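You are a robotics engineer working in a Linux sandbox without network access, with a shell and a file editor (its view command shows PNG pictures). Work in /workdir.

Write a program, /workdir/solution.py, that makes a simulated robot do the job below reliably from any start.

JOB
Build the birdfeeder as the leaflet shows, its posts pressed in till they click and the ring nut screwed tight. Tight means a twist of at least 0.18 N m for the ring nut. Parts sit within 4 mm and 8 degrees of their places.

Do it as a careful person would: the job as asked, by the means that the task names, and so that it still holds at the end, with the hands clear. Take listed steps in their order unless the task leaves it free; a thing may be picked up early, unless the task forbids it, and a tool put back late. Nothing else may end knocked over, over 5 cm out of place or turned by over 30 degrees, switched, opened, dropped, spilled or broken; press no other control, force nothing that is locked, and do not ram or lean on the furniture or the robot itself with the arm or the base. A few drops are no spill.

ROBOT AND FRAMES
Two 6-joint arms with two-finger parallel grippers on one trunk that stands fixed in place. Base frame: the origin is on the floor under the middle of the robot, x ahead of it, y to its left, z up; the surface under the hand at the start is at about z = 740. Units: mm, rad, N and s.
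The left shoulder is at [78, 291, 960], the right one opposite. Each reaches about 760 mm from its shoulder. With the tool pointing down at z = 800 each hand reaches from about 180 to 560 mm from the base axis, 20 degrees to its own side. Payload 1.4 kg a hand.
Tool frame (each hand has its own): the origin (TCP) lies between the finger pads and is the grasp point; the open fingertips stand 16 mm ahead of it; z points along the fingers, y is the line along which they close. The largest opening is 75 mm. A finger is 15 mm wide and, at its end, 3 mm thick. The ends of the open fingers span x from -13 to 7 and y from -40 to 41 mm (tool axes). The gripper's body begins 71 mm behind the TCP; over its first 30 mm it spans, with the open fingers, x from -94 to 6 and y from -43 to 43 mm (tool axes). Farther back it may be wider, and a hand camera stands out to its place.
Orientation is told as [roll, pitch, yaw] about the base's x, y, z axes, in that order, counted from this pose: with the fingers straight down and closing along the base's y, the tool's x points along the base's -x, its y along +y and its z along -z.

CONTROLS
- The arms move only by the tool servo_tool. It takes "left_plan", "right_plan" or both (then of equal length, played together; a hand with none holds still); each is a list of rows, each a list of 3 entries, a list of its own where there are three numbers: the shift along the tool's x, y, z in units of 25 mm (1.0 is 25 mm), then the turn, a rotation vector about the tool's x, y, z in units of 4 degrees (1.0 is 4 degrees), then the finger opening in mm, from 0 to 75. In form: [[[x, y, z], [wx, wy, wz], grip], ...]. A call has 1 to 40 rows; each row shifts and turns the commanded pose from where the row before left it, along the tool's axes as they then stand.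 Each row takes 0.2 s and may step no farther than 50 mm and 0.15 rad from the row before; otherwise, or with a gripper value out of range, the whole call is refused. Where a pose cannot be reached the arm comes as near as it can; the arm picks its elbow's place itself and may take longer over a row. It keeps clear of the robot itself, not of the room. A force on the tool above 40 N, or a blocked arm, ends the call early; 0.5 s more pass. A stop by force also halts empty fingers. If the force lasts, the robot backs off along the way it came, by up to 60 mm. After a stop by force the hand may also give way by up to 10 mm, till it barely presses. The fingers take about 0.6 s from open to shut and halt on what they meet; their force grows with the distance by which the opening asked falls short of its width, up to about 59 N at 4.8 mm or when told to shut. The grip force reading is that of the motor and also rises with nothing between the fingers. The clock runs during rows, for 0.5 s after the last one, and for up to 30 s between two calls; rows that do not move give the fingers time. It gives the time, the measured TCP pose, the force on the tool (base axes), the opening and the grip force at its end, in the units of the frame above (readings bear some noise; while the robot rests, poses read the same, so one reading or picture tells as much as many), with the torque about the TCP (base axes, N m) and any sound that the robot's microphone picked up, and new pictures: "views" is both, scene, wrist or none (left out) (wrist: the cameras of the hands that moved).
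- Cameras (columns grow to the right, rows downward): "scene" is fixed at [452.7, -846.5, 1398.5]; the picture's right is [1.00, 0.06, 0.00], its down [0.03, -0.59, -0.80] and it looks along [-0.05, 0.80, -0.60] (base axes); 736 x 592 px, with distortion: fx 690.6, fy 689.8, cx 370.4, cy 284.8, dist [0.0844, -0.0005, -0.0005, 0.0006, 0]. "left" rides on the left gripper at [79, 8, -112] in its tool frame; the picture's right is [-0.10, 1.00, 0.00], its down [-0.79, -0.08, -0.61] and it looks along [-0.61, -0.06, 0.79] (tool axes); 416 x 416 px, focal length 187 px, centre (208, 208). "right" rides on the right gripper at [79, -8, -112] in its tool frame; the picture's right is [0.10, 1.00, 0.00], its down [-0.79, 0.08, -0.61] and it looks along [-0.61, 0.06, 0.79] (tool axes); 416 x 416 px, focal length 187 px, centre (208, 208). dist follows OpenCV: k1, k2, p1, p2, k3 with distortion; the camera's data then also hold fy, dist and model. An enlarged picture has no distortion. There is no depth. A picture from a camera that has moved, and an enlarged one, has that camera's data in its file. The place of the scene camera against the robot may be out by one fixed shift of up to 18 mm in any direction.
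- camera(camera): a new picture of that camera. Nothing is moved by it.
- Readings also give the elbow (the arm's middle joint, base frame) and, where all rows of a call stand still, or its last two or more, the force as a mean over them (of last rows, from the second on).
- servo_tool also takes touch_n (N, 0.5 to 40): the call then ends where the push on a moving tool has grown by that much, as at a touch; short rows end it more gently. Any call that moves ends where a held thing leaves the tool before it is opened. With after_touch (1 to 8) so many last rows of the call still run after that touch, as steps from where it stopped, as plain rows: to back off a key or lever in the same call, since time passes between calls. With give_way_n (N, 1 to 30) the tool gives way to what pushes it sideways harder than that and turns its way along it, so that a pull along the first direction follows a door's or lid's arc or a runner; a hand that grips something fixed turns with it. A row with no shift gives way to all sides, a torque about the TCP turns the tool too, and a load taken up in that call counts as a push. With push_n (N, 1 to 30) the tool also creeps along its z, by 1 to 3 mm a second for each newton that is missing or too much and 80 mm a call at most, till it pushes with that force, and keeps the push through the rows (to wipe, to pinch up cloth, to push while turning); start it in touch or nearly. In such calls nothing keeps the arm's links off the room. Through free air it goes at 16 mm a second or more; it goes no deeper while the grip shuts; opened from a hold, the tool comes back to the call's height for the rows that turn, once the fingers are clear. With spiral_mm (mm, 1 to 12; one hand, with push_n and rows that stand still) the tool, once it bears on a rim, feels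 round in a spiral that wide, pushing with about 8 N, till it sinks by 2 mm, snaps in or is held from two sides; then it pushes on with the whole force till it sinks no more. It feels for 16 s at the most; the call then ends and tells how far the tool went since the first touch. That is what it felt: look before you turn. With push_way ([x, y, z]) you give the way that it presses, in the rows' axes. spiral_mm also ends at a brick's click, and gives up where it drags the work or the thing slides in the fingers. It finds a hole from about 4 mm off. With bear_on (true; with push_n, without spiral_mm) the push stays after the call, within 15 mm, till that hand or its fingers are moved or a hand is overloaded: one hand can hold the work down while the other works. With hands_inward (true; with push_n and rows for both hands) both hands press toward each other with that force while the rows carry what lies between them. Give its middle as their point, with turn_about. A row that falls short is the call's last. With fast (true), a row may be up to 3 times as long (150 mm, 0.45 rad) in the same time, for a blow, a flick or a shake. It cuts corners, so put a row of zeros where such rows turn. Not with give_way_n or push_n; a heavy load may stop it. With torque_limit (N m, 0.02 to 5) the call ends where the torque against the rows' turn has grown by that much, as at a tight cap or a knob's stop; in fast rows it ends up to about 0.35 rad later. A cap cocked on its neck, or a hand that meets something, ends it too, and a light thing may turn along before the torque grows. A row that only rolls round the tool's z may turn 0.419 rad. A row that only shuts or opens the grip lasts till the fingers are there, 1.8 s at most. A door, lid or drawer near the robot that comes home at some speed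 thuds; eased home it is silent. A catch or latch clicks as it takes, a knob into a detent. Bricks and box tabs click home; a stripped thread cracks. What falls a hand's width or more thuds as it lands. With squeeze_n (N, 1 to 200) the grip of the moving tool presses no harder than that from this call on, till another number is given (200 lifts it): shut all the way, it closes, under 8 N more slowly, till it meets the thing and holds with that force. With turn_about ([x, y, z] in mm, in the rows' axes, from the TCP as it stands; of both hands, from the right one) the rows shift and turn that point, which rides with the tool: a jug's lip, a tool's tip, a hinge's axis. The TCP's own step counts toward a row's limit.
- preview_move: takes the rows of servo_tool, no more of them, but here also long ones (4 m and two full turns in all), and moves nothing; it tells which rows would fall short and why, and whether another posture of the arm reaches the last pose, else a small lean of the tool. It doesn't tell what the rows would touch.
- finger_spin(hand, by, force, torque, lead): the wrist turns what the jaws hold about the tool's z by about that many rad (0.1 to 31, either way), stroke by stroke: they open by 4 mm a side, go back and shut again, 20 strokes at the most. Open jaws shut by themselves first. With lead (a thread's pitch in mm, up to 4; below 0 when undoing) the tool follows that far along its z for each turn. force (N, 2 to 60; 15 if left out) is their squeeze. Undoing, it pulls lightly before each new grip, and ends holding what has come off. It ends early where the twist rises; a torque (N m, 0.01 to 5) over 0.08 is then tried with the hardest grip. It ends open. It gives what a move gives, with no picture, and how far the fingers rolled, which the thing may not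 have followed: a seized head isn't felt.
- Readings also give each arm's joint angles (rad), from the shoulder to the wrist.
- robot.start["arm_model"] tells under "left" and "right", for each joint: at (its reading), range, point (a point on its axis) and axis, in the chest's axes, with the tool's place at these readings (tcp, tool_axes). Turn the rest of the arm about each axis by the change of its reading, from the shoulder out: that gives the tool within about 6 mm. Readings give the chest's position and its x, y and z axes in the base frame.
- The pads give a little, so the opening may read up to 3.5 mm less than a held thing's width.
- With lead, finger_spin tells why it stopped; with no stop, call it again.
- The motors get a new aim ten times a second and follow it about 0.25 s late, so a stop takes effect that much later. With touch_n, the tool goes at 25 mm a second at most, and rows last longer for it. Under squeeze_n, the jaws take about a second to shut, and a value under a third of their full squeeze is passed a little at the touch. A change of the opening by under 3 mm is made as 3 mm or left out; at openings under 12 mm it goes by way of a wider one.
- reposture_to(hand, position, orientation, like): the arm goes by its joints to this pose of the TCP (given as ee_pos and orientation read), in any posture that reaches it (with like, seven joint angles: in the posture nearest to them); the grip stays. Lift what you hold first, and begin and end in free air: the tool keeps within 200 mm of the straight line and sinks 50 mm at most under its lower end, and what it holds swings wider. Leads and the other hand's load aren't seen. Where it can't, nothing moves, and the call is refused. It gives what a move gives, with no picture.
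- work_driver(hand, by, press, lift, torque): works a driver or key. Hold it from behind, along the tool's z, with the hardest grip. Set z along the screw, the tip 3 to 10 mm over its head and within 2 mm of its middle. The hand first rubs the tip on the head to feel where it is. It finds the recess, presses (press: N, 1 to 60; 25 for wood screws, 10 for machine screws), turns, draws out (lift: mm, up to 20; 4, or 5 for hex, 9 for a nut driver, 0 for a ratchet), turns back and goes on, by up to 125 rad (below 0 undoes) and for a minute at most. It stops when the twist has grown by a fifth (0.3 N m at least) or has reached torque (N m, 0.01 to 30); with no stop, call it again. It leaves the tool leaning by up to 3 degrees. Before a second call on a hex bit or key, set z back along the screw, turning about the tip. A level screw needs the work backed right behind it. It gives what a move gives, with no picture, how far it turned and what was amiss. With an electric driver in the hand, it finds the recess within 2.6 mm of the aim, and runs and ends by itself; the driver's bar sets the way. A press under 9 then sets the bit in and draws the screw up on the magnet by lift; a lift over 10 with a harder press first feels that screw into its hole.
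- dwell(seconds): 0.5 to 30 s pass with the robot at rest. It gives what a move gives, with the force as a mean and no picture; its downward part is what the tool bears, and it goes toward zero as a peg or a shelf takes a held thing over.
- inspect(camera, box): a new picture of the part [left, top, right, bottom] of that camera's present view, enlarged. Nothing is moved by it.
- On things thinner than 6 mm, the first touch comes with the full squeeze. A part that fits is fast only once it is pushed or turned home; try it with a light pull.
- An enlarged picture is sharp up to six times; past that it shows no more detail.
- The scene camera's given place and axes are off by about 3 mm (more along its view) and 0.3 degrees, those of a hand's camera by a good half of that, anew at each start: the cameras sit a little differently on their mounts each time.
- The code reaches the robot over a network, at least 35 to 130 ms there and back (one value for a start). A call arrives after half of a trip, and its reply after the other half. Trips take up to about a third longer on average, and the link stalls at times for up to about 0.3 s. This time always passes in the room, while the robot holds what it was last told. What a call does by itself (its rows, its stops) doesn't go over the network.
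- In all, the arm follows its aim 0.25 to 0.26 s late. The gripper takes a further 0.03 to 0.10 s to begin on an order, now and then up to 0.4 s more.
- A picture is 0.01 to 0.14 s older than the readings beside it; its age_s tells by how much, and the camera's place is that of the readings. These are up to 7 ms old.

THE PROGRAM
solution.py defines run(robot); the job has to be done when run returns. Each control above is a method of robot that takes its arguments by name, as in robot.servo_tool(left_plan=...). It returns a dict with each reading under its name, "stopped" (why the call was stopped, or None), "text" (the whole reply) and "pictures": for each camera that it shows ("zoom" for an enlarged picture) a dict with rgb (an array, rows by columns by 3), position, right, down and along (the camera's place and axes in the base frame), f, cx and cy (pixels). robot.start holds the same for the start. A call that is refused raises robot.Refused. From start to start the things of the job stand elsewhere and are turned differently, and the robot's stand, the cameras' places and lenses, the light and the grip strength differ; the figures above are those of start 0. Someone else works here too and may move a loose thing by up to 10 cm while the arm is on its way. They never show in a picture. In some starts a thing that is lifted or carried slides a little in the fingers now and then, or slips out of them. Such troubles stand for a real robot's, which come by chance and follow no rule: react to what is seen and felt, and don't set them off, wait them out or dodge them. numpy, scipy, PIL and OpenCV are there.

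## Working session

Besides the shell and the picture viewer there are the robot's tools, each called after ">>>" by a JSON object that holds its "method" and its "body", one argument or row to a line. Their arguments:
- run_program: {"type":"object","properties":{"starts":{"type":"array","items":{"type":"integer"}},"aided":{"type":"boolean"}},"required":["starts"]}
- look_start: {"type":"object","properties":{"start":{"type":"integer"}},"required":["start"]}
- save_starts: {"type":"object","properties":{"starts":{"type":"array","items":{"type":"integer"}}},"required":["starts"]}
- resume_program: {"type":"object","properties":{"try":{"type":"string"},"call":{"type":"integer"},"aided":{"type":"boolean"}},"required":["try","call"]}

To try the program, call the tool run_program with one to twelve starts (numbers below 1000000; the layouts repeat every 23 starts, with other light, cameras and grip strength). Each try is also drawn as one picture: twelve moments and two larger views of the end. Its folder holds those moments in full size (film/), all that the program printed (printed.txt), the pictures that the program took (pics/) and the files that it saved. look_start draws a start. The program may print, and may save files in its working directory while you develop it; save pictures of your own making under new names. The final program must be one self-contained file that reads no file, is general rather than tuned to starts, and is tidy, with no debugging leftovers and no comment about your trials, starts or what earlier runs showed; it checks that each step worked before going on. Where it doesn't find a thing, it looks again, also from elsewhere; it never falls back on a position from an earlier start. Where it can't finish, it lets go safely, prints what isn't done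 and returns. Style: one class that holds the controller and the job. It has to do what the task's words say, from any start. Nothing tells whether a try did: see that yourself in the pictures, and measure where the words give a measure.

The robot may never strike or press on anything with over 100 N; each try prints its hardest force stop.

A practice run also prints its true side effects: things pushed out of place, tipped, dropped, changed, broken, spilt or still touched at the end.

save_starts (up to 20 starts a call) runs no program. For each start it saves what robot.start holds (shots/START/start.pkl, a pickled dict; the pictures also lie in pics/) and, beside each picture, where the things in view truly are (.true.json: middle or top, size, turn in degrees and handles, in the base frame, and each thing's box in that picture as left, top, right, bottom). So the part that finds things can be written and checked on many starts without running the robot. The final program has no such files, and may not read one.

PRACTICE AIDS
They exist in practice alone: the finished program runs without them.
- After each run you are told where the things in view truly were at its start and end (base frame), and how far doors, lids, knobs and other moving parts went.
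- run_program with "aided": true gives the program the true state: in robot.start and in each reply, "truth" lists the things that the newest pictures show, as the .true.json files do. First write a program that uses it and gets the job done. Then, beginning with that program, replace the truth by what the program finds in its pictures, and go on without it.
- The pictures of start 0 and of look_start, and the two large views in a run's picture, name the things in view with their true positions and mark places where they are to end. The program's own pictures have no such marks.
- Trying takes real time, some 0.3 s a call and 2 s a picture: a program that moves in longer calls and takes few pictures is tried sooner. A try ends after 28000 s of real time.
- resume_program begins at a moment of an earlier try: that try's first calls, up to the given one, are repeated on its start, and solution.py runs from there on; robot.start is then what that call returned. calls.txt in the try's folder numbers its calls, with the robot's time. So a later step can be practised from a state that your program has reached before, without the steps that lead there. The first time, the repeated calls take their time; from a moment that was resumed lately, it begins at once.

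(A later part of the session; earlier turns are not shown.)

```bash
cd /workdir && cat src/f_job.py
```

```text
    # ------------------------------------------------------------ measuring parts

    def measure(self, arm, thing):
        """Finds anew, from close by, where a thing is that is to be taken. If it is gone from there, looks for it."""
        body, middle = thing.holder or thing, SHAPES[thing.kind].middle
        shape, parts = self.whole(body)
        view = self.look_at(arm, body.kind, [body.pose], 10)
        view = shadowless(view) if thing.kind == 'nut' else view
        aloft = thing.grip is not None
        tilt = 5 if aloft else {'nut': 10, 'rack': 1}.get(body.kind, 2)
        found = locate([view], shape, body.pose if aloft else rested(body.kind, body.pose), (8, 8, 3, tilt, tilt, 6),
                       self.screens(*parts), carry(inv(body.pose) @ thing.pose, middle), 12)
        if thing.kind == 'nut':
            found = fit([view], shape, rested('nut', found.pose), (3, 3, 0.3, 0.3, 0.3, 3), self.screens(thing), 6)
        if found.quality > 0.55 and found.count > 25:
            self.move(body, found.pose)
            if body is not thing:
                body, found = thing, locate([view], SHAPES[thing.kind], thing.pose, (0.5, 0.5, 0.5, 2, 2, 1),
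                                            self.screens(thing), np.zeros(3), 1)
        if found.quality < 0.5 and found.seen > 40:
            if not aloft:
                self.refind(body, arm)
            raise RuntimeError('the %s was not where it had been' % body.kind)

    def fit_feeder(self, view, spread, anchor, slide):
        """Fits the base, with the posts that are fast in it, to a view; slide is how many mm to search.
        For a load that goes on above the roof, it is the end of the rod that counts."""
        shape, parts = self.whole(self.base)
        loads = [(SHAPES[arm.load.kind], self.load_pose(arm)) for arm in self.arms if arm.load]
        found = locate([view], shape, self.base.pose, spread, self.screens(*parts) + loads, anchor, slide)
        if loads and shape.low[2] > RIM and slide < 10:
            start = shift(*carry(self.base.pose, anchor) - carry(found.pose, anchor)) @ found.pose
            end = fit([view], ROD_END, start, (*spread[:3], 0.1, 0.1, 0.1), self.screens(self.base) + loads, 0, anchor,
                      where=found.pose)
            found = end if end.quality > 0.6 and end.count > 20 else found
        return found

    def base_seen(self, arm, point):
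        """Where this arm's camera has the base, with most care for a point in the base's frame."""
        points = np.array([(125 * i, 125 * j, 10) for i, j in CORNERS] + [point + (0, 0, 20)])
        found = self.fit_feeder(self.look(arm, carry(self.base.pose, points)), (10, 10, 4, 1.3, 1.3, 3), point, 18)
        if found.quality < 0.6 or found.count < 50:
            raise RuntimeError('the base was not where it had been')
        return found.pose

    def load_pose(self, arm):
        return self.tool(arm) @ inv(arm.load.grip)

    def close_up(self, arm, plan):
        """A picture of the load and of the guide below it."""
        points = np.vstack([carry(self.load_pose(plan.arm), np.vstack(hulls(SHAPES[plan.thing.kind]))),
                            carry(self.base.pose, plan.mouth - (0, 0, 20))])
        if plan.thing.kind == 'roof':
            points = np.vstack([points, carry(self.base.pose, [(90 * i, 90 * j, 0) for i, j in CORNERS])])
        return self.look(arm, padded(points, 12))

    def fit_load(self, plan, view, start, spread, usual, reaches=NEAR):
        """Fits the load's pose in the tool's frame to a view. Where the quality falls short of the usual one,
        the load may have slid or swung between the fingers."""
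        back, shape = inv(self.tool(plan.arm)), SHAPES[plan.thing.kind]
        view = Record(**{**vars(view), 'camera': back @ view.camera, 'balls': placed_balls(back, view.balls)})
        screens, anchor = [(other, back @ where) for other, where in self.standing()], plan.grip[:3, 3]
        best = first = fit([view], shape, start, spread, screens, 0, anchor, reaches)
        for k in range(90):
            slide, swing, enough = (2.3 * k ** 0.5, 0.1, usual - 0.07) if k < 50 else (k % 7, 0.7, min(usual - 0.07, 0.62))
            if first.seen < 25 or best.quality > enough:
                break
            slid = (shift(slide * cos(2.4 * k), 0, slide * sin(2.4 * k)) @ about(1, swing * sin(1.7 * k)) @ start
                    @ about(2, radians(3 * spread[3]) * sin(2.9 * k)))
            best = max(best, fit([view], shape, slid, spread, screens, 6, anchor, FAR), key=worth)
        best = best if worth(best) > 1.15 * worth(first) else first
        return best if best.quality > 0.5 and best.count > 15 else fit([], shape, start, spread, anchor=anchor)

    def squared(self, plan, load):
        """A pose of the load in the tool's frame, without what the flat pads don't allow. A round part may roll."""
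        anchor = shift(*plan.grip[:3, 3])
        planned = inv(plan.grip) @ anchor
        step = gap(planned, load @ anchor)
        roll = about(2, step[3:] @ load[:3, 2] * (KINDS[plan.thing.kind].play > 1))
        return nudged(planned, step * (1, 0, 1, 0, 1, 0), planned[:3, 3]) @ inv(anchor) @ roll

    def side_view(self, plan):
        """The other hand's picture of the load, placed by the feeder in it, and the fit that places it."""
        view = self.close_up(self.other(plan.arm), plan)
        view.camera = self.base.pose @ plan.eye
        found = self.fit_feeder(view, (1.5, 1.5, 1, 0.15, 0.15, 0.5), plan.mouth, 4)
        if found.quality < 0.55:
            found = self.fit_feeder(view, (5, 5, 3, 1, 1, 2), plan.mouth, 12)
        if found.quality < 0.5:
            raise RuntimeError('the feeder is not where it had been')
        plan.eye = inv(found.pose) @ view.camera
        view.camera = self.base.pose @ plan.eye
        return view, found

    def measure_load(self, plan):
        """Finds how the load stands to its place. Each hand's camera tells what lies across its line of sight."""
        arm, thing, play = plan.arm, plan.thing, KINDS[plan.thing.kind].play
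        own, tool, start = self.close_up(arm, plan), self.tool(arm), self.squared(plan, inv(thing.grip))
        base = self.fit_feeder(own, (2.5, 2.5, 2, 0.2, 0.2, 0.5), plan.mouth, 5)
        if base.quality < 0.5 or base.count < 20 or thing.kind == 'roof':
            if base.seen > 80 and thing.kind != 'roof':
                raise RuntimeError('the feeder is not where it had been')
            base = fit([], SHAPES['base'], self.base.pose, (6, 6, 4, 0.5, 0.5, 0.5), anchor=plan.mouth)
        self.move(self.base, base.pose)
        spread, loose = (2.5, 0.3, 2.5, play, 2, play), (5, 5, 5, 1 + play, 3, 1 + play)
        held = self.fit_load(plan, own, start, spread, plan.usual[0], CLOSE if plan.gauged else NEAR)
        if plan.eye is None:
            if not plan.gauged or norm(gap(start, held.pose)[:3]) > 4:
                thing.grip = inv(held.pose)
            plan.usual[0] = max(held.quality, 0.7)
            return
        side, placing = self.side_view(plan)
        seen = self.fit_load(plan, side, start if plan.gauged else self.squared(plan, held.pose), loose, plan.usual[1])
        if not seen.count and (not held.count or not base.count):
            raise RuntimeError('the %s cannot be seen in the hand' % thing.kind)
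        foot = (tool @ held.pose)[:3, 3]
        of_base, of_eye = doubt_at(base, foot), doubt_at(placing, foot) + depth_doubt(side, foot, 3)

        def joint(near, far):
            of_load, miss = doubt_at(near, foot, tool) + depth_doubt(own, foot, 1.5), gap(tool @ near.pose, tool @ far.pose)
            pull = np.linalg.solve(of_base + of_load + of_eye + doubt_at(far, foot, tool), miss) * bool(far.count)
            return Record(base=nudged(base.pose, -of_base @ pull, foot), load=nudged(tool @ near.pose, of_load @ pull, foot),
                          value=1.3 * worth(near) / (worth(held) + 1) + worth(far) / (worth(seen) + 1) - pull @ miss / 30,
                          discord=pull @ miss, qualities=[max(near.quality, 0.7), max(far.quality, 0.7)],DBG=(near,far))

        options = [joint(held, seen)]
        if options[0].discord > 8:
            ray = unit(held.pose[:3, 3] - arm.mount[:3, 3])
            options += [joint(self.fit_load(plan, own, self.squared(plan, pose), spread, 0, CLOSE), seen)
                        for pose in (start, seen.pose, inv(tool) @ options[0].load)]
            options += [joint(held, self.fit_load(plan, side, shift(*ray * depth) @ held.pose, loose, 0, CLOSE))
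                        for depth in range(-6, 7, 2)]
        best = max(options, key=lambda option: option.value)
        self.DBG=(options,best,base,placing,own,side)
        self.move(self.base, best.base)
        thing.grip, plan.gauged, plan.usual = inv(best.load) @ tool, True, best.qualities

    def lookouts(self, plan, height):
        """Poses of the other hand from which it sees the load from the side at this height, the best first."""
        arm, eye, kind = plan.arm, self.other(plan.arm), KINDS[plan.thing.kind]
        shape, where = SHAPES[plan.thing.kind], self.base.pose @ shift(z=height) @ plan.place
        tools = np.array([self.goal(plan, height) for height in (height, plan.release, kind.clear + 25)])
        if merit(arm.model, tools[:1], plan.width, self.obstacles())[0] == -np.inf:
            return []
        balls = arm_balls(arm.model, joints_for(arm.model, tools), hand_balls(arm.side, plan.width))
        own = unit(where[:3, 3] - (tools[0] @ arm.mount)[:3, 3])
        gazes = self.gazes(eye, where[:3, 3], (260, 310, 370, 440), range(-10, 80, 12), (-0.6, 0, 0.6), alone=True)
        steepness = 0.3 if plan.mouth[2] < POST_TOP else 0
        values, lens, others = np.zeros(len(gazes)), self.lens(eye), np.vstack(balls)
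        for k, tool in enumerate(gazes):
            mine = arm_balls(eye.model, joints_for(eye.model, tool), hand_balls(eye.side, 75))
            room = (cdist(mine[:, :3], others[:, :3]) - mine[:, 3:] - others[:, 3]).min()
            view = Record(**{**vars(lens), 'camera': tool @ eye.mount}, balls=balls[0], rgb=np.zeros((PICTURE, PICTURE)))
            ray = where[:3, 3] - view.camera[:3, 3]
            angle = norm(np.cross(unit(ray), own))
            if room > 25 and unit(ray)[2] < -steepness and angle > 0.4:
                seen = len(samples(view, shape, where, self.standing())[0])
                values[k] = min(room / 25 - 1, 1) * (seen > 20) * seen * angle * np.sqrt(np.hypot(*ray[:2])) / norm(ray)
        return gazes[np.argsort(-values)[:np.count_nonzero(values)]]

    def watch(self, plan, gazes):
        """Brings the other hand to the first of the poses from which it can make out the base."""
        eye = self.other(plan.arm)
        for tool in self.random.permutation(gazes[:20])[:3] if self.failures else gazes[:12:4]:
            try:
                self.travel(eye, tool)
                plan.eye = inv(self.base_seen(eye, plan.mouth)) @ self.lens(eye).camera
                return
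            except RuntimeError:
                continue
        if len(gazes) and self.failures < 3:
            raise RuntimeError('the %s cannot be watched' % plan.thing.kind)
        self.park(eye)

    # ------------------------------------------------------------ taking and placing

    def plan(self, things, places, kind=None, bonus=0, without=(), arms=None):
        """The best way to take one of the things and to bring it to one of the places in the base's frame."""
        best = Record(value=-np.inf, thing=None)
        for thing, arm in product(things, arms or self.arms):
            obstacles, ways = self.obstacles(None, thing, *without), ways_to_take(thing.kind, thing.pose, not kind)
            taking = pick_merits(arm.model, ways, thing.kind, thing.pose,
                                 obstacles if thing.grip is None else self.obstacles(arm, thing))
            good = np.flatnonzero(taking > -np.inf)
            if len(good) and len(places):
                placing, release = place_merits(arm.model, ways.grips[good], ways.widths[good],
                                                self.base.pose @ places, obstacles, kind)
                value = taking[good, None] + placing + bonus + self.whim((len(good), 1))
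                i, j = np.unravel_index(value.argmax(), value.shape)
                if value[i, j] > best.value:
                    best = Record(value=value[i, j], thing=thing, arm=arm, pick=ways.picks[good[i]], place=places[j],
                                  grip=ways.grips[good[i]], width=ways.widths[good[i]], release=release[i, j],
                                  relay=kind is None)
        return best

    def whim(self, size):
        """Chance values that grow with the setbacks, so that a way that failed isn't chosen again and again."""
        return 0.7 * self.failures * self.random.normal(size=size)

    def free_spots(self, thing, aloft=False):
        """Poses in the base's frame where the thing could lie as it lay, or be held upright in the air."""
        shape = SHAPES[thing.kind]
        heights, ideal = ((150, 210), (340, 60)) if aloft else ((10,), (380, 250))
        spots = np.array(list(product(range(260, 561, 50), range(-520, 521, 65), TABLE + np.array(heights))))
        room = np.min([distance(other, carry(inv(where), spots)) for other, where in self.standing(thing)], 0)
        spots = spots[room > norm(shape.high - shape.low) / 2 + 25]
        spots = spots[np.argsort(norm(np.abs(spots[:, :2]) - ideal, axis=1))[:16]]
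        rest = np.eye(4) if aloft else rested(thing.kind, thing.pose)
        rest, spots = shift(*-carry(rest, shape.middle) * (1, 1, aloft)) @ rest, spots * (1, 1, aloft)
        return (inv(self.base.pose) @ shift(*spots.T)[:, None] @ yaws(360, 30) @ rest).reshape(-1, 4, 4)

    def stopovers(self, thing, places, carrier):
        """Poses to which an arm may bring the thing so that it can be taken on to one of the places, and how well.
        A perch can't stand by itself, so it is passed to the other hand in the air."""
        aloft, obstacles = thing.kind == 'perch', self.obstacles(None, thing)
        spots = self.free_spots(thing, aloft)
        ways, onward = ways_to_take(thing.kind, self.base.pose @ spots[0]), np.full(len(spots), -np.inf)
        for arm in [self.other(carrier)] if aloft else self.arms:
            placing = place_merits(arm.model, ways.grips, ways.widths, self.base.pose @ places, obstacles,
                                   thing.kind)[0].max(1) - ways.costs
            good = np.argsort(-placing)[:min(np.isfinite(placing).sum(), 40)]
            taking = place_merits(arm.model, ways.picks[good], ways.widths[good] + 5, self.base.pose @ spots, obstacles)[0]
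            onward = np.maximum(onward, (taking + placing[good, None]).max(0, initial=-np.inf))
        good = np.argsort(-onward)[:min(np.isfinite(onward).sum(), 150 if aloft else 40)]
        return spots[good], onward[good]

    def approach(self, plan):
        """Brings the open fingers round the thing. Returns the pose that they were meant to reach."""
        arm, thing = plan.arm, plan.thing
        arm.opening = opening_for(plan.width)
        above = headroom(thing.kind, thing.pose, thing.pose @ plan.pick)
        self.travel(arm, shift(z=max(above + 15, HOVER)) @ thing.pose @ plan.pick)
        for attempt in range(5):
            self.measure(arm, thing)
            tool = thing.pose @ plan.pick
            if attempt and norm((tool - self.tool(arm))[:2, 3]) < 1.5 + 0.5 * attempt:
                break
            if not attempt:
                self.reach(arm, shift(z=above + 9) @ tool, 12)
            self.step(arm, shift(z=above) @ tool, 12 if attempt else 0, 0.9)
        if above > 16:
            self.step(arm, shift(z=8) @ tool)
        tips = carry(tool, [(7, 0, 16), (-6, 0, 16)])[:, 2].min()
        if tips < TABLE + 3:
            self.step(arm, shift(z=TABLE - 1 - tips) @ tool)
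        for _ in range(3):
            if (self.tool(arm) - tool)[2, 3] > 1.2:
                self.step(arm, tool)
        return tool

    def grasp(self, plan):
        arm, thing = plan.arm, plan.thing
        tool = self.approach(plan)
        self.set_fingers(arm, 0, 12 if thing.kind == 'cup' else 200)
        self.play(arm, [arm.aim] * 2)
        if not self.holding(plan):
            thing.lost = thing.holder is None and thing.grip is None
            raise RuntimeError('the %s was not gripped well' % thing.kind)
        thing.grip = plan.grip @ shift(*(inv(tool) @ self.tool(arm))[:3, 3] * (1, 0, 1))
        self.task, arm.load, self.other(arm).load, thing.holder = plan, thing, None, None

    def take(self, plan):
        arm = plan.arm
        self.park(self.other(arm))
        self.grasp(plan)
        above = shift(z=HOVER) @ self.tool(arm)
        if self.glide(arm, shift(z=18) @ arm.aim, 6) or self.reach(arm, above) or not self.holding(plan):
            raise RuntimeError('the %s did not come up with the hand' % plan.thing.kind)

    def hand_over(self, plan):
        """Holds the load out, and takes it with the other hand."""
        giver, taker, thing = plan.arm, self.other(plan.arm), plan.thing
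        self.park(taker)
        self.travel(giver, self.goal(plan, 0))
        thing.pose = self.load_pose(giver)
        onward = self.plan([thing], np.vstack(self.places(thing.kind)), thing.kind, arms=[taker])
        if not onward.thing:
            raise RuntimeError('the other hand cannot take the %s' % thing.kind)
        self.grasp(onward)
        self.set_fingers(giver, plan.width + 12)
        self.reach(giver, self.tool(giver) @ shift(z=-60), 10)

    def holding(self, plan):
        return max(plan.width - 4.5, 1) < self.width(plan.arm) < plan.width + 3

    def goal(self, plan, height):
        """The tool's pose with the load so high above its place."""
        return self.base.pose @ shift(z=height) @ plan.place @ plan.thing.grip

    def offset(self, plan):
        """Where the load's foot is, from its place, in the base's axes."""
        return (inv(self.base.pose) @ self.load_pose(plan.arm) - plan.place)[:3, 3]

    def line_up(self, plan):
        """Brings the load over its guide, and the other hand to where it sees both from the side."""
        arm, kind = plan.arm, KINDS[plan.thing.kind]
        plan.mouth = carry(plan.place, (0, 0, SHAPES[plan.thing.kind].low[2] + kind.mouth))
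        plan.eye, plan.gauged, plan.usual, plan.clicks = None, False, [0.95, 0.95], self.clicks
        self.park(self.other(arm))
        for height in (kind.mouth + 5, kind.clear + 50, kind.clear + 110):
            gazes = self.lookouts(plan, height)
            if len(gazes):
                break
        self.travel(arm, self.goal(plan, max(height * bool(len(gazes)), kind.clear + 20)))
        if not self.holding(plan):
            raise RuntimeError('the %s has left the hand' % plan.thing.kind)
        if plan.thing.kind != 'roof':
            self.move(self.base, self.base_seen(arm, plan.mouth))
        self.watch(plan, gazes)
        self.measure_load(plan)
        if height > kind.clear + 20:
            plan.eye = None
        arm.free_height = self.goal(plan, kind.clear + 20)[2, 3]
        self.step(arm, self.goal(plan, kind.mouth + 9))
        self.measure_load(plan)

    def enter(self, plan):
        """Brings the load into the mouth of its guide."""
        arm, mouth, inside = plan.arm, KINDS[plan.thing.kind].mouth, KINDS[plan.thing.kind].inside
        self.step(arm, self.goal(plan, mouth + 2.5))
        for attempt in range(24):
            if not self.holding(plan):
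                break
            self.measure_load(plan)
            if norm(self.offset(plan)[:2]) < 0.8 + 0.1 * attempt:
                aim = arm.aim
                self.glide(arm, shift(z=inside - 2.5 - self.offset(plan)[2]) @ aim, 5, touch_n=8)
                if self.offset(plan)[2] < inside:
                    return
                self.play(arm, [shift(z=height) @ aim for height in (12, 12, 6, 0)])
            else:
                self.step(arm, self.goal(plan, mouth + 2.5), 12, 0.8)
        raise RuntimeError('the %s does not go in' % plan.thing.kind)

    def lower(self, plan):
        """Slides the load down its guide, to where it is let go."""
        for _ in range(4):
            self.reach(plan.arm, self.goal(plan, plan.release - 3), 6, touch_n=12)
            if not self.holding(plan):
                break
            if self.clicks > plan.clicks or self.offset(plan)[2] < plan.release + (5 if plan.thing.kind == 'post' else 2):
                return
        raise RuntimeError('the %s does not slide home' % plan.thing.kind)

    def press(self, plan):
        """Presses the load down till there has been a further click, and keeps the soft wrist from swerving."""
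        arm, start = plan.arm, plan.arm.aim
        for _ in range(9):
            step = winding(arm.model, self.joints(arm), self.load_pose(arm)[:3, 3], (0, 0, -4))
            step += self.lack(arm, self.goal(plan, self.offset(plan)[2])) * (0, 0, 0, 0.7, 0.7, 0.7)
            if self.clicks > plan.clicks or self.creep(arm, step):
                break
        self.glide(arm, start, 5)
        return self.clicks > plan.clicks

    def let_go(self, plan, holder):
        arm, thing = plan.arm, plan.thing
        away = self.goal(plan, KINDS[thing.kind].clear + 20 if holder else HOVER)
        self.set_fingers(arm, plan.width + 7)
        self.play(arm, [arm.aim] * 2)
        arm.load, thing.grip, thing.holder, thing.pose = None, None, holder, self.base.pose @ plan.place
        self.reach(arm, away, 12)

    def seated(self, plan):
        """Whether a part that was let go can be seen in its place, by one hand or the other."""
        shape, thing = SHAPES[plan.thing.kind], plan.thing
        for attempt, arm in enumerate([plan.arm, self.other(plan.arm)] * 2):
            if attempt > 1:
                self.park(self.other(arm))
                if not self.face(arm, carry(thing.pose, shape.high * (0, 0, 1) + (0, 0, 8)), (240, 290, 340), 10):
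                    continue
                self.move(self.base, self.base_seen(arm, plan.place[:3, 3]))
            elif attempt and plan.eye is None:
                continue
            view = self.look(arm, padded(carry(thing.pose, np.vstack(hulls(shape))), 14))
            if attempt == 1:
                view.camera = self.base.pose @ plan.eye
            found = locate([view], shape, thing.pose, (2, 2, 2, 1, 1, 1), self.standing(thing), shape.middle, 3)
            if found.quality > 0.6 and found.count >= 15 and norm(found.pivot - carry(thing.pose, shape.middle)) < 6:
                return True
        return False

    def set_down(self, plan):
        """Lays the load on the table."""
        self.travel(plan.arm, self.goal(plan, HOVER))
        self.reach(plan.arm, self.goal(plan, 14), 12)
        self.step(plan.arm, self.goal(plan, 6))
        self.step(plan.arm, self.goal(plan, 0))
        self.let_go(plan, None)
```

```bash
cd /workdir && cat src/g_nut.py src/h_main.py
```

```text
    # ------------------------------------------------------------ screwing the nut

    def nut_height(self, arm, nut):
        """Finds anew where the feeder's top is, and how high the nut stands above the washer."""
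        seat = np.array([0, 0, WASHER_TOP])
        view = self.look(arm, carry(self.base.pose, [seat + (30 * i, 30 * j, z) for i, j in CORNERS for z in (-40, 25)]))
        found = self.fit_feeder(view, (4, 4, 2, 0.7, 0.7, 3), seat, 8)
        if found.quality < 0.4:
            raise RuntimeError('the roof cannot be made out')
        self.move(self.base, found.pose)
        found = max((locate([view], BARREL, self.base.pose @ shift(z=WASHER_TOP + height), (0.7, 0.7, 2, 1, 1, 0.1),
                            [], np.zeros(3), 1) for height in (0, 3, 6)), key=lambda result: result.count * result.quality)
        if found.quality < 0.5:
            raise RuntimeError('the nut is not on the rod')
        nut.pose = found.pose
        return (inv(self.base.pose) @ nut.pose)[2, 3] - WASHER_TOP

    def follow(self, arm, joints, **options):
        return self.play(arm, links(arm.plain, np.array(joints))[3], **options)

    def twist(self, arm):
        return self.reading[arm.name + '_torque'][2]

    def rehearse(self, arm, joints):
        """Makes a stroke with open fingers. Returns, along it, the joints' lag and the twist that friction feigns."""
        lags, twists = [np.zeros(6)], []
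        for aim in joints:
            self.follow(arm, [aim + lags[-1]])
            lags.append(aim + lags[-1] - self.joints(arm))
            twists.append(self.twist(arm))
        return np.array(lags[1:]), np.array(twists)

    def tighten(self, arm, aims, twists):
        """Turns on step by step with the hardest grip. Returns whether the twist was reached."""
        self.set_fingers(arm, 0)
        felt = [0]
        for aim, friction in zip(aims, twists):
            self.follow(arm, [aim])
            felt.append(self.twist(arm) - friction)
            if min(felt[-2:]) > TWIST:
                return True
        return False

    def screw(self, nut):
        """Screws the nut down and tight, stroke by stroke."""
        foot = carry(self.base.pose, (0, 0, WASHER_TOP))
        (_, tools), arm = max(((widest_stroke(arm.model, foot, self.obstacles(None, nut)), arm) for arm in self.arms),
                              key=lambda option: option[0][0])
        self.park(self.other(arm))
        arm.opening = STROKE_OPENING
        self.travel(arm, shift(*foot + (0, 0, 40)) @ tools[0])
        self.move(self.base, self.base_seen(arm, np.array([0, 0, WASHER_TOP])))
        self.reach(arm, shift(*nut.pose[:3, 3] + (0, 0, 3)) @ tools[0], 12)
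        self.nut_height(arm, nut)
        joints = joints_for(arm.model, shift(*nut.pose[:3, 3]) @ tools)
        lags, twists = self.rehearse(arm, joints)
        newton = np.array([winding(arm.model, aim, nut.pose[:3, 3], (0, 0, -1)) for aim in joints])
        tight = snug = False
        for _ in range(45):
            self.set_fingers(arm, STROKE_OPENING)
            self.follow(arm, joints[norm((joints - self.joints(arm)) * LEVERS, axis=1).argmin()::-1])
            height = self.nut_height(arm, nut)
            if tight:
                break
            joints = joints_for(arm.model, shift(*nut.pose[:3, 3]) @ tools)
            self.follow(arm, (joints + lags)[:2])
            self.set_fingers(arm, 0, 15)
            if (snug and height < 1.5) or height < 0.2:
                tight = self.tighten(arm, (joints + lags + 7 * newton)[2:], twists[2:])
                self.glide(arm, arm.read, 5)
            else:
                snug = self.follow(arm, (joints + lags + 2 * newton)[2:], torque_limit=0.25)
        self.reach(arm, shift(z=45) @ self.tool(arm), 12)
        if not tight or height > 1.2:
            raise RuntimeError('the nut is not screwed down tight')

    # ------------------------------------------------------------ the whole job

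    def places(self, kind):
        """For each seat for this kind of part that is still empty, the poses in which a part fits it."""
        taken = [thing.pose[:2, 3] for thing in self.all_of(kind) if thing.holder is self.base]
        return [seat @ KINDS[kind].turns for seat in seats(kind)
                if all(norm((self.base.pose @ seat)[:2, 3] - spot) > 10 for spot in taken)]

    def choose(self, kind):
        """What to do next with a part of this kind. The far and the awkward seats are filled first, and a part
        is kept back for a seat that it can only be taken to once the other parts are out of the way.
        A perch that lies on its side goes first, while there is a choice of seats."""
        loose, places = [thing for thing in self.all_of(kind) if thing.holder is not self.base], self.places(kind)
        fallen = [thing for thing in loose if kind == 'perch' and thing.pose[2, 2] < 0.7]
        plans = [self.plan([] if fallen else loose, turns, kind) for turns in places]
        kept = [self.plan(loose, turns, kind, without=loose).thing
                for turns, plan in zip(places, plans) if not plan.thing and not fallen]
        free = [thing for thing in loose if not any(thing is other for other in kept)]
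        for options in [self.plan(free, turns, kind) for turns in places if len(free) < len(loose)], plans:
            if any(plan.thing for plan in options):
                return min((plan for plan in options if plan.thing),
                           key=lambda plan: plan.value - 0.05 * (self.base.pose @ plan.place)[0, 3])
        for thing in fallen or [thing for thing in loose if thing.holder is None]:
            relays = []
            for arm in self.arms:
                spots, onward = self.stopovers(thing, np.vstack(places), arm)
                relays.append(self.plan([thing], spots, bonus=onward, arms=[arm]))
            if any(plan.thing for plan in relays):
                return max(relays, key=lambda plan: plan.value)
        raise RuntimeError('the %s cannot be brought to its place' % kind)

    def redirect(self, plan, places, kind=None, bonus=0):
        """Sends the load to the best of the places, now that it is known how it lies in the fingers."""
        value, release = place_merits(plan.arm.model, plan.thing.grip[None], np.array([plan.width]),
                                      self.base.pose @ places, self.obstacles(), kind)
        value = value[0] + bonus + self.whim(len(places))
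        if np.isfinite(value).any():
            plan.place, plan.release, plan.relay = places[value.argmax()], release[0, value.argmax()], kind is None
        return np.isfinite(value).any()

    def replan(self, plan):
        """Chooses anew where the load is to go: to a seat or, if that keeps failing, to where it can be taken afresh."""
        kind, places = plan.thing.kind, np.vstack(self.places(plan.thing.kind))
        if (self.failures < 4 or kind == 'pane') and self.redirect(plan, places, kind):
            return
        if kind != 'pane':
            spots, onward = self.stopovers(plan.thing, places, plan.arm)
            self.redirect(plan, spots, bonus=onward)

    def put_in(self, plan):
        kind = plan.thing.kind
        self.line_up(plan)
        self.enter(plan)
        self.lower(plan)
        if kind == 'post' and not any(self.press(plan) for _ in range(3)):
            self.flaws.append('a post did not click')
        self.let_go(plan, self.base)
        if not self.seated(plan):
            if self.strayed(plan.thing):
                raise RuntimeError('the %s did not stay in its place' % kind)
            self.flaws.append('a %s could not be seen in its place' % kind)

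    def install(self, kind):
        """Takes a part of this kind and brings it to its seat, or to where it can be taken better."""
        if not self.places(kind):
            return
        if any(arm.load for arm in self.arms):
            if self.failures:
                self.find_base(self.other(self.task.arm))
            self.replan(self.task)
        else:
            lost = [thing for thing in self.things if thing.lost]
            if not self.search(['base', 'rack', kind], lost[0].pose[:2, 3] if lost else (400, 0)):
                raise RuntimeError('a %s cannot be found' % kind)
            self.task = self.choose(kind)
            self.take(self.task)
        (self.put_in if not self.task.relay else self.hand_over if kind == 'perch' else self.set_down)(self.task)

    def fill(self, kind):
        """Fills all the seats for this kind of part."""
        for _ in range(2 * len(seats(kind)) + 5):
            if not self.places(kind):
                return
            self.persist(self.install, kind)
        raise GivenUp()

    def fasten(self):
        """Screws the nut tight. After setbacks, first makes sure of the feeder and that the nut is still on it."""
        if self.failures:
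            self.find_base(self.free_arm(self.base.pose[:3, 3]))
        if self.failures > 1 and self.all_of('nut'):
            self.strayed(self.all_of('nut')[0])
        self.fill('nut')
        self.screw(self.all_of('nut')[0])

    def withdraw(self):
        """Lays down what a hand still holds, and brings both hands clear."""
        if any(arm.load for arm in self.arms):
            self.park(self.other(self.task.arm))
            if self.redirect(self.task, self.free_spots(self.task.thing)):
                self.set_down(self.task)
        for arm in self.arms:
            self.park(arm)

    def recover(self):
        """Brings the hands into free air after a step has failed, and notes a load that is gone."""
        for arm in self.arms:
            thing = arm.load
            if thing and not self.holding(self.task):
                thing.pose, thing.lost = rested(thing.kind, self.load_pose(arm)), True
                thing.grip = arm.load = None
            if not arm.load and arm.opening < 1 < self.width(arm):
                self.set_fingers(arm, opening_for(self.width(arm)))
            rise = arm.free_height - self.tool(arm)[2, 3]
            if rise > 10:
                self.reach(arm, shift(z=rise) @ self.tool(arm), 10, touch_n=20)

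    def persist(self, step, *arguments):
        """Tries a step till it works, and gives up after several setbacks."""
        for self.failures in range(7):
            try:
                return step(*arguments)
            except (RuntimeError, ValueError, IndexError, cv2.error, self.robot.Refused) as trouble:
                print('Setback: %s.' % trouble)
                self.recover()
        raise GivenUp()

    def build(self):
        try:
            self.persist(self.survey)
            for kind in KINDS:
                self.fill(kind)
            self.persist(self.fasten)
        except GivenUp:
            self.flaws += ['%d of the parts "%s" not put in' % (len(self.places(kind)), kind)
                           for kind in KINDS if self.places(kind)] if self.all_of('base') else ['nothing is built']
            self.flaws.append('the ring nut is not screwed tight')
        try:
            self.persist(self.withdraw)
        except GivenUp:
            self.flaws.append('the hands are not drawn back')
        print('Not done: %s.' % '; '.join(self.flaws) if self.flaws else 'The birdfeeder is built.')


def run(robot):
    Builder(robot).build()
```

```bash
cd /workdir && cat src/d_plan.py; cat dev/tail.py dev/x_job.py
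```

```text
# ---------------------------------------------------------------- planning

HOVER, STROKE_OPENING, TWIST = 50, 50.0, 0.36
PAD = np.array(list(product(np.linspace(-6, 7, 14), np.linspace(-6, 16, 23))))
ROUND = radians(np.arange(0, 360, 15))
TILTS = radians([-35, -25, -12, 0, 12, 24, 35, 45, 55, 65, 78, 90])


def pinch(point, headings, width, depth, cost=0.0, lean=0.0, slope=0.0, upward=(-2, 2), rough=False):
    """Ways to close the fingers on a point of a part, along lines with these headings and this slope.
    Fingers that come with a lean roll the part square to themselves. upward bounds the rise of the tool's x
    in the part's frame. A rough pinch is only good for laying the part elsewhere."""
    return [Record(point=np.array(point, float), width=width, depth=depth, cost=cost, lean=lean, upward=upward,
                   rough=rough, across=unit(np.array([cos(a), sin(a), slope]))) for a in headings]


def kind_of(pinches, turns, mouth, clear=0.0, drop=0.0, throat=4.0, play=0.4):
    """How a part is held, and the turns that leave it alike. Heights above its seat: where it meets
    its guide, where it is clear of the feeder, and from where it may slide home by itself."""
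    return Record(pinches=sum(pinches, []), turns=about(2, np.array(turns)), mouth=mouth,
                  clear=max(clear, mouth), drop=drop, inside=mouth - throat, play=play)


QUARTERS, HALVES, ACROSS = ROUND[::6], ROUND[::12], ROUND[6::12]
SEAT = Record(cone=FLOOR, post=FLOOR, pane=FLOOR + 15, cup=FLOOR, perch=FLOOR, frame=FLOOR + POST_SHOULDER,
              roof=FLOOR + POST_SHOULDER + 6, washer=206.5, nut=217.2)
WASHER_TOP = SEAT.washer + 5
ROD_END = shape_of(lathe(0, 0, SEAT.washer, ROD_TOP - 0.8, 2.9, 2.9, 30), circle(0, 0, ROD_TOP, 2.2, 14))
CROWN = joined(shape_of(lathe(0, 0, SEAT.washer, ROD_TOP, 2.9, 2.9, 14)), (SHAPES['roof'], shift(z=SEAT.roof)))
CAPPED_CROWN = joined(CROWN, (SHAPES['washer'], shift(z=SEAT.washer)))
KINDS = {
    'cone': kind_of([pinch((0, 0, 34.5), ROUND, 18, 7)], ROUND, ROD_TOP - SEAT.cone, drop=130),
    'post': kind_of([pinch((0, 0, 112), QUARTERS, 18, 13), pinch((0, 0, 131.3), ROUND, 10, 4.6, 3)],
                    QUARTERS, SOCKET_TOP - SEAT.post),
    'pane': kind_of([pinch((x, 0, 96), ACROSS, 3, 12, abs(x) / 20) for x in (-28, -14, 0, 14, 28)]
                    + [pinch((x, 0, z), ACROSS, 3, 12, 3) for x in (-28, 28) for z in (66, 81)], HALVES,
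                    FLOOR + POST_TOP - SEAT.pane, drop=70, throat=14.5),
    'cup': kind_of([pinch((0, 0, 25), ROUND, 39, 9), pinch((0, 0, 25), ROUND, 39, 6, 2)],
                   ROUND, RIM - SEAT.cup, throat=12, play=1.5),
    'perch': kind_of([pinch((x, 0, 36), ACROSS, 12, 8, abs(x) / 20 + 12 * abs(sin(2 * lean)), lean)
                      for x in (-40, -20, 0, 20, 40) for lean in radians([0, 14, -14, 28, -28])]
                     + [pinch((15 * i, 0, 36), [0], 12, 5.2, slope=1e3 * j) for i, j in CORNERS],
                     HALVES, RIM - SEAT.perch),
    'frame': kind_of([pinch((44.5 * cos(a) - x * sin(a), 44.5 * sin(a) + x * cos(a), 6), HALVES + a, 29, 5,
                            abs(x) / 10) for a in QUARTERS for x in (-14, 0, 14)],
                     QUARTERS, POST_TOP - POST_SHOULDER, ROD_TOP - SEAT.frame),
    'roof': kind_of([pinch((0, 0, 56.5), ROUND, 29, 9)], QUARTERS, ROD_TOP - SEAT.roof, throat=12, play=3),
    'washer': kind_of([pinch((0, 0, 2.5), ROUND, 26, 2.5)], ROUND, ROD_TOP - SEAT.washer),
    'nut': kind_of([pinch((0, 0, 7), ROUND, 17.7, 6.5, upward=(0.5, 2)), pinch((0, 0, EYE + 3), ACROSS, 6.2, 9),
                    pinch((0, 0, 2.5), ROUND, 17.7, 5.5, 1, upward=(-2, -0.5), rough=True)]
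                   + [pinch((0, 0, EYE), HALVES, 28.8, 6, 6 + 8 * abs(slope), slope=slope, rough=True)
                      for slope in (-0.75, -0.55, -0.3, 0, 0.3, 0.55, 0.75)],
                   ROUND, ROD_TOP - SEAT.nut, throat=3, play=1.5),
}


def seats(kind):
    """Where the parts of a kind belong, in the base's frame."""
    places = {'post': [about(2, a) @ shift(45, 45) for a in QUARTERS],
              'pane': [about(2, a) @ shift(0, 45) for a in QUARTERS],
              'perch': [about(2, a) @ shift(0, 107) for a in QUARTERS],
              'cup': [shift(79 * k, -79) for k in SIGNS]}.get(kind, [np.eye(4)])
    return [place @ shift(z=getattr(SEAT, kind)) for place in places]


def pad_poses(below, above):
    """Tool poses, one for each tilt, whose pads reach so far below the origin and lie evenly about it."""
    frames = about(1, pi - TILTS)
    ahead, up = (frames[:, k, (0, 2)] @ PAD.T for k in (0, 2))
    lowest = up.min(1)
    touching = up <= lowest[:, None] + below + above
    return shift(-(ahead * touching).sum(1) / touching.sum(1), 0, -lowest - below) @ frames


def ways_to_take(kind, where, rough=False):
    """Tool poses for taking a part that lies at where, with the fingertips kept above the table,
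    and the grips that come of them; both in the part's frame."""
    rows = []
    for way in KINDS[kind].pinches:
        point, across = carry(where, way.point), where[:3, :3] @ way.across
        if abs(across[2]) < 0.135 and way.rough <= rough:
            tools = pad_poses(min(way.depth, point[2] - TABLE - 0.8), way.depth)
            square_on = inv(where) @ shift(*point) @ about(2, np.arctan2(-across[0], across[1]))
            rows += [(pick, grip, way.width, way.cost + abs(tilt - 0.15) * 2)
                     for pick, grip, tilt in zip(square_on @ about(0, way.lean) @ tools, square_on @ tools, TILTS)
                     if way.upward[0] < grip[2, 0] < way.upward[1]]
    picks, grips, widths, costs = (np.array([row[k] for row in rows], float) for k in range(4))
    return Record(picks=picks.reshape(-1, 4, 4), grips=grips.reshape(-1, 4, 4), widths=widths, costs=costs)


def clearance(balls, obstacles, enough=30.0):
    """For each set of balls, how near it comes to the table or to a (shape, pose) obstacle."""
    points, radii = balls[..., :3].reshape(-1, 3), balls[..., 3].ravel()
    room = np.minimum(points[:, 2] - radii - TABLE + np.where(radii < 5, 10, 0), enough)
    for shape, where in obstacles:
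        reach = np.abs(where[:3, :3]) @ (shape.high - shape.low) / 2 + enough
        near = np.arange(len(points))
        for axis, middle in zip((1, 0, 2), carry(where, shape.middle)[[1, 0, 2]]):
            near = near[np.abs(points[near, axis] - middle) < reach[axis] + radii[near]]
        if len(near):
            room[near] = np.minimum(room[near], distance(shape, carry(inv(where), points[near])) - radii[near])
    return room.reshape(balls.shape[:-1]).min(-1)


def merit(model, tools, openings, obstacles, enough=7.0):
    """How well the arm can stand at tool poses: up to enough, and -inf where it can't."""
    rows = np.c_[tools.reshape(-1, 16), np.broadcast_to(openings, tools.shape[:-2]).ravel()]
    joints = joints_for(model, tools.reshape(-1, 4, 4))
    spare, out = leeway(joints), np.full(len(rows), -np.inf)
    usable = np.flatnonzero(spare > 0.09)
    _, first, same = np.unique(np.round(rows[usable] @ np.sqrt(np.arange(2, 19)), 5),
                               return_index=True, return_inverse=True)
    first = usable[first]
    for opening in np.unique(rows[first, 16]):
        chosen = first[rows[first, 16] == opening]
        for part in np.array_split(chosen, len(chosen) // 300 + 1):
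            out[part] = clearance(arm_balls(model, joints[part], hand_balls(model.side, opening)), obstacles, enough)
    out[usable] = out[first][same]
    stretch = np.maximum(norm(rows[:, (3, 7)] - model.root[:2, 3], axis=1) - 400, 0)
    out = np.where(out > 1, out - 16 * np.maximum(0.3 - spare, 0) - 0.012 * stretch, -np.inf)
    return out.reshape(tools.shape[:-2])


def opening_for(width):
    return np.clip(width + 12.0, 25, 75)


def headroom(kind, where, tools):
    """How far tool poses must be raised for the fingertips to be clear above the part."""
    tips = carry(tools, [(7, 0, 16), (-6, 0, 16)])[..., 2].min(-1)
    return carry(where, np.vstack(hulls(SHAPES[kind])))[:, 2].max() + 7 - tips


def pick_merits(model, ways, kind, where, obstacles):
    """How well the arm can take a part that lies at where, and lift it, in each of the ways."""
    tools, openings = where @ ways.picks, opening_for(ways.widths)
    value = merit(model, tools, openings, obstacles + [(SHAPES[kind], where)], 4) + 3
    for heights in np.linspace(0, np.maximum(headroom(kind, where, tools) + 15, HOVER), 4):
        good = np.isfinite(value)
        value[good] = np.minimum(value[good], merit(model, (shift(z=heights) @ tools)[good], openings[good], obstacles))
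    eyes = (shift(z=HOVER) @ tools @ shift(79, 0, -112))[:, :3, 3]
    return value - ways.costs - 6 * hidden(CHEST, carry(where, SHAPES[kind].middle), eyes, 8)


def place_merits(model, grips, widths, goals, obstacles, kind=None):
    """For each grip and goal, the merit of coming down to it, and the height to let go at.
    The goals are the seats of a kind of part, or else places on the table."""
    hover, drop = (KINDS[kind].clear + 20, KINDS[kind].drop) if kind else (HOVER, 0)
    tools = goals[None] @ grips[:, None]
    openings = np.broadcast_to(widths[:, None] + 7.0, tools.shape[:2])
    value = np.full(tools.shape[:2], np.inf)
    best, release = -value, np.zeros_like(value)
    for height in np.linspace(hover, 0, int(hover // 14) + 2):
        good = value > -np.inf
        value[good] = np.minimum(value[good], merit(model, shift(z=height) @ tools[good], openings[good], obstacles))
        if height <= drop:
            better = value - height / 10 > best
            best[better], release[better] = value[better] - height / 10, height
    return best, release


def widest_stroke(model, foot, obstacles):
    """The worth of the best clockwise stroke round the ring of the nut on the rod, and its tool poses from the nut's foot."""
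    tools = yaws(360, 5)[::-1, None] @ shift(z=EYE) @ pad_poses(8, 8)
    value = np.minimum(*(merit(model, shift(*foot + (0, 0, z)) @ tools, STROKE_OPENING, obstacles) for z in (0, 8)))
    value = np.minimum.accumulate([np.roll(value, -k, 0) for k in range(31)]) + np.arange(31)[:, None, None]
    length, first, tilt = np.unravel_index(value.argmax(), value.shape)
    return value.max(), np.roll(tools[:, tilt], -first, 0)[:length + 1]


def route(model, start, goal, tool_balls, obstacles, random):
    """Corner points of a way through the joints' space that keeps clear of things, or None."""
    def room(joints):
        return clearance(arm_balls(model, joints, tool_balls), obstacles, 16)

    ends = np.array([start, goal])
    at_ends = room(ends)

    def clear(joints):
        away = norm((joints[:, None] - ends) * LEVERS, axis=2)
        return room(joints) >= np.minimum((at_ends - 1 + 0.12 * away).min(1), 15)

    def passable(a, b):
        return clear(np.linspace(a, b, int(norm((b - a) * LEVERS) / 9) + 2)).all()

    if passable(start, goal):
        return ends
    tools = links(model, ends)[3]
    nodes = [ends] + [joints_for(model, away) for step in (25, 60, 110, 170)
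                      for away in (shift(z=step) @ tools, tools @ shift(z=-step))]
    for count, spread in ((0, 0), (20, 60), (60, 100), (150, 150)):
        between = start + np.outer(random.uniform(-0.2, 1.2, count).clip(0, 1), goal - start) - (0, 0.25, 0.15, 0, 0, 0)
        nodes.append(between + random.normal(size=(count, 6)) * spread / np.maximum(LEVERS, 300))
        points = np.vstack(nodes)[2:].clip(LOW + 0.09, HIGH - 0.09)
        points = np.vstack([ends, points[clear(points)]])
        cost = norm((points[:, None] - points) * LEVERS, axis=2) + 20
        proven = set()
        for _ in range(250):
            before = dijkstra(cost, indices=1, return_predecessors=True)[1]
            way = [0]
            while way[-1] > 1 or way == [0]:
                way.append(before[way[-1]])
            if way[-1] < 0:
                break
            for edge in zip(way, way[1:]):
                if edge not in proven and not passable(*points[list(edge)]):
                    cost[edge] = cost[edge[::-1]] = np.inf
                    cost[list(edge)] += 10
                    break
                proven.add(edge)
            else:
                return points[way]
    return None



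# ================= dev =================
import pickle, time, os, traceback, sys
np.set_printoptions(precision=2,suppress=True,linewidth=170)
T0=time.time()
DEV=Record(b=None,proxy=None,views=[],moves=[])
def log(*a):
    with open('log.txt','a') as f: print('[%d %.0fs %.0fw]'%(DEV.proxy.n,DEV.b.reading['t'],time.time()-T0) if DEV.b else '',*a,file=f)
def draw(v,items,scale=1,obstacles=()):
    im=cv2.resize(v.rgb[...,::-1],None,fx=scale,fy=scale,interpolation=cv2.INTER_CUBIC)
    for sh,T in items:
        P,uv,n=samples(v,sh,T,obstacles)
        if not len(P): continue
        d,w=nearest_edges(v,uv,n,2)
        for p,dd,ww in zip((uv+0.5)*scale-0.5,d,w):
            cv2.circle(im,tuple(np.round(p*16).astype(int).tolist()),14,(255,255,0) if abs(dd)<1.2 and ww>0.2 else (255,0,255),-1,cv2.LINE_AA,4)
    return im
def ty(T):
    z=T[:3,2]; y=T[:3,1]; yaw=np.arctan2(-y[0],y[1]); return '%d/%d/%d'%(np.degrees(yaw),np.degrees(np.arctan2(z[0]*cos(yaw)+z[1]*sin(yaw),-z[2])),np.degrees(np.arcsin(y[2])))
def g6(a,b): 
    g=gap(a,b); return np.r_[g[:3],np.degrees(g[3:])]
def p6(T): return np.r_[T[:3,3],np.degrees(turn_of(T))].round(1)
class Proxy:
    def __init__(s,robot,n=0): s._r=robot; s.n=n; s.start=robot.start; s.Refused=robot.Refused; s.truth=robot.start.get('truth')
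    def __getattr__(s,name):
        f=getattr(s._r,name)
        def call(**k):
            s.n+=1; r=f(**k)
            if r.get('truth'): s.truth=r['truth']
            if name not in('inspect','camera'):
                extra=[l for l in r['text'].split('\n') if l.split(':')[0].strip() not in r and l.strip()]
                snd={k2:v for k2,v in r.items() if (not k2.startswith(('left','right','chest','t','pictures')) or 'reach' in k2 or 'slip' in k2 or 'slid' in k2) and v}
                snd={k2:v for k2,v in snd.items() if not k2.startswith(('stopped in','hardest','stops so'))}
                if snd or extra: log('   reply',str(snd)[:260],extra)
                DEV.moves.append(dict(n=s.n,name=name,k=k,aims=[a.aim for a in DEV.b.arms],r={a:b for a,b in r.items() if a not in('pictures','text','truth')}))
            return r
        return call
_fit=fit; _locate=locate
def locate(views,shape,start,spread,obstacles=(),*a,**k):
    r=_locate(views,shape,start,spread,obstacles,*a,**k); kind=([n for n,s in SHAPES.items() if np.allclose(s.low,shape.low)]+['barrel' if shape is BARREL else 'capped' if shape is CAPPED_CROWN else 'crown'])[0]; who=sys._getframe(1).f_code.co_name
    if who not in('<genexpr>','<listcomp>'):
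        log('  fit',who,kind,'q%.2f'%r.quality,r.count,g6(start,r.pose)); [keep(v,kind,shape,r,obstacles,who,i) for i,v in enumerate(views)]
    return r
def keep(v,kind,shape,r,obstacles,who,i=0):
    os.makedirs('v',exist_ok=True); name='v/%04d_%s_%s_%d'%(DEV.proxy.n,who,kind,i)
    while os.path.exists(name+'.jpg'): name+='b'
    cv2.imwrite(name+'.jpg',draw(v,[(shape,r.pose)],1,obstacles))
    pickle.dump(dict(png=cv2.imencode('.png',v.rgb)[1],f=v.f,centre=v.centre,camera=v.camera,balls=v.balls,pose=r.pose,quality=r.quality,count=r.count,kind=kind,things=[(t.kind,t.pose) for t in DEV.b.things if t.grip is None],obstacles=[([n for n,s in SHAPES.items() if s is o][0],w) for o,w in obstacles if any(s is o for s in SHAPES.values())]),open(name+'.pkl','wb'))
def checkpoint(tag=''):
    b=DEV.b; os.makedirs('state',exist_ok=True); log('CHECKPOINT',tag)
    pickle.dump(({k:v for k,v in b.__dict__.items() if k not in('robot','reading')},{k:v for k,v in b.reading.items() if k!='pictures'},DEV.proxy.start),open('state/%d.pkl'%DEV.proxy.n,'wb'))
    pickle.dump(DEV.moves,open('moves.pkl','wb'))
    print(DEV.proxy.n,b.reading['t'],*b.reading['left_ee_pos'],*b.reading['right_ee_pos'],file=open('state/index.txt','a'))
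def begin(robot):
    DEV.proxy=Proxy(robot)
    if robot.start['t']>0.01:
        def far(l):
            v=[float(x) for x in l.split()[1:]]; return abs(v[0]-robot.start['t'])+norm(np.r_[robot.start['left_ee_pos'],robot.start['right_ee_pos']]-v[1:])
        import glob
        _,folder,n=min(((far(l),f.split('/')[3],l.split()[0]) for f in sorted(glob.glob('/workdir/runs/*/state/index.txt'))[::-1] for l in open(f)),key=lambda x:x[0])
        state,reading,start=pickle.load(open('/workdir/runs/%s/state/%s.pkl'%(folder,n),'rb'))
        b=Builder.__new__(Builder); b.__dict__.update(state); b.robot=DEV.proxy; b.reading={**reading,**{k:v for k,v in robot.start.items() if k in reading}}; DEV.proxy.start=start; DEV.proxy.n=int(n); DEV.b=b
        log('resumed',folder,n,reading['t'],[g6(pose(reading[a.name+'_ee_pos']),pose(b.reading[a.name+'_ee_pos']))[:3] for a in b.arms])
        return b,True
    DEV.b=Builder(DEV.proxy); return DEV.b,False
def wrap(name,after=None):
    f=getattr(Builder,name)
    def g(self,*a,**k):
        log(name,*[getattr(x,'name',None) or getattr(x,'kind',None) or (x if isinstance(x,(str,int,float)) or (isinstance(x,list) and len(x) and isinstance(x[0],str)) else p6(x) if getattr(x,'shape',0)==(4,4) else '') for x in a])
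        try: r=f(self,*a,**k)
        except RuntimeError as e: log(name,'RAISED',e); raise
        if after: after(self,r,*a)
        return r
    setattr(Builder,name,g)
_identify=Builder.identify
def identify(self,arm,kind,rough):
    got=[]; global fit; f=fit
    def spy(*a,**k): r=_fit(*a,**k); got.append((r,a[0][0])); return r
    fit=spy
    try: r=_identify(self,arm,kind,rough)
    finally: fit=f
    if got:
        x,v=max(got,key=lambda g:g[0].count*g[0].quality**2+1000*hasattr(g[0],'score')); keep(v,kind,FULL_RACK if kind=='rack' else SHAPES[kind],x,self.standing(),'id')
        log('  identify',kind,'OK' if r else 'no','s%.2f/%.2f q%.2f'%(rough[0].score,getattr(x,'score',-1),x.quality),x.count,p6(x.pose))
    else: log('  identify',kind,'nothing',p6(rough[0].pose))
    return r
Builder.identify=identify
for name in ('scan','search','calibrate','refind'): wrap(name)
NO_REFIND=True

def after_plan(b,r,*a):
    if r.value==-np.inf: return log('  no plan')
    log('  plan',r.arm.name,'v%.1f'%r.value,r.thing.pose[:2,3],ty(r.thing.pose@r.pick),'->',r.place[:2,3],ty(b.base.pose@r.place@r.grip),'rel',r.release,'grip',r.grip[:3,3])
wrap('plan',after_plan)
wrap('grasp',lambda b,r,p:log('  held',b.width(p.arm),g6(inv(p.grip),inv(p.thing.grip))))
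wrap('line_up',lambda b,r,p:log('  offset',b.offset(p)))

def st(b,p,tag):
    arm=p.arm
    log(tag,b.offset(p),'rot',g6(b.goal(p,0),b.tool(arm))[3:],'F',b.reading[arm.name+'_contact_force'],'lag',(arm.aim-arm.read)[:3,3],'w',b.width(arm))
def spy(name):
    f=getattr(Builder,name)
    def g(self,arm,*a,**k):
        r=f(self,arm,*a,**k); p=getattr(self,'p',None)
        if p and p.arm is arm and arm.load is p.thing and norm(self.offset(p)[:2])<30: st(self,p,'    '+name+'<'+sys._getframe(1).f_code.co_name)
        return r
    setattr(Builder,name,g)
for name in ('creep','glide','step'): spy(name)
for name in ('enter','lower','press','let_go','set_down'): wrap(name,lambda b,r,*p:log('  ->',r))
wrap('watch',lambda b,r,p,g:log('  NO EYE',len(g)) if p.eye is None else log('  eye',(b.base.pose@p.eye)[:3,3]-(b.base.pose@p.place)[:3,3],ty(b.tool(b.other(p.arm)))))
wrap('measure_load',lambda b,r,p:st(b,p,'  seen %s'%r))
_ti=Builder.install
def install(b,kind):
    b.p=b.task if any(a.load for a in b.arms) else None; r=_ti(b,kind); checkpoint('placed '+kind); return r
Builder.install=install
_take=Builder.grasp
def grasp(b,p): b.p=p; return _take(b,p)
Builder.grasp=grasp
wrap('line_up',lambda b,r,p:checkpoint('lined '+p.thing.kind)); wrap('install'); wrap('screw'); wrap('hand_over'); wrap('take'); wrap('withdraw')
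for name in ('seated','strayed','redirect','find_base'): wrap(name,lambda b,r,*p:log('  ->',r))
_rec=Builder.recover
def recover(b):
    e=sys.exc_info()[1]
    if type(e) is not RuntimeError: log('BUG',traceback.format_exc())
    checkpoint('trouble'); b.trouble=getattr(b,'trouble',0)+1
    for a in b.arms: b.look(a)
    log('TROUBLE',e,[(t['name'],t['centre'],t.get('tilt')) for t in DEV.proxy.truth or [] if b.task and b.task.thing.kind in t['name']]); _rec(b)
Builder.recover=recover
wrap('nut_height',lambda b,r,*a:log('  h %.2f'%r))
_survey=Builder.survey
def run(robot):
    b,resumed=begin(robot)
    def survey(b):
        if not resumed: _survey(b); checkpoint('survey')
    Builder.survey=survey
    try: b.build(); log('END',b.flaws)
    except Exception: log(traceback.format_exc()); print('EXC'); checkpoint('exc')
```

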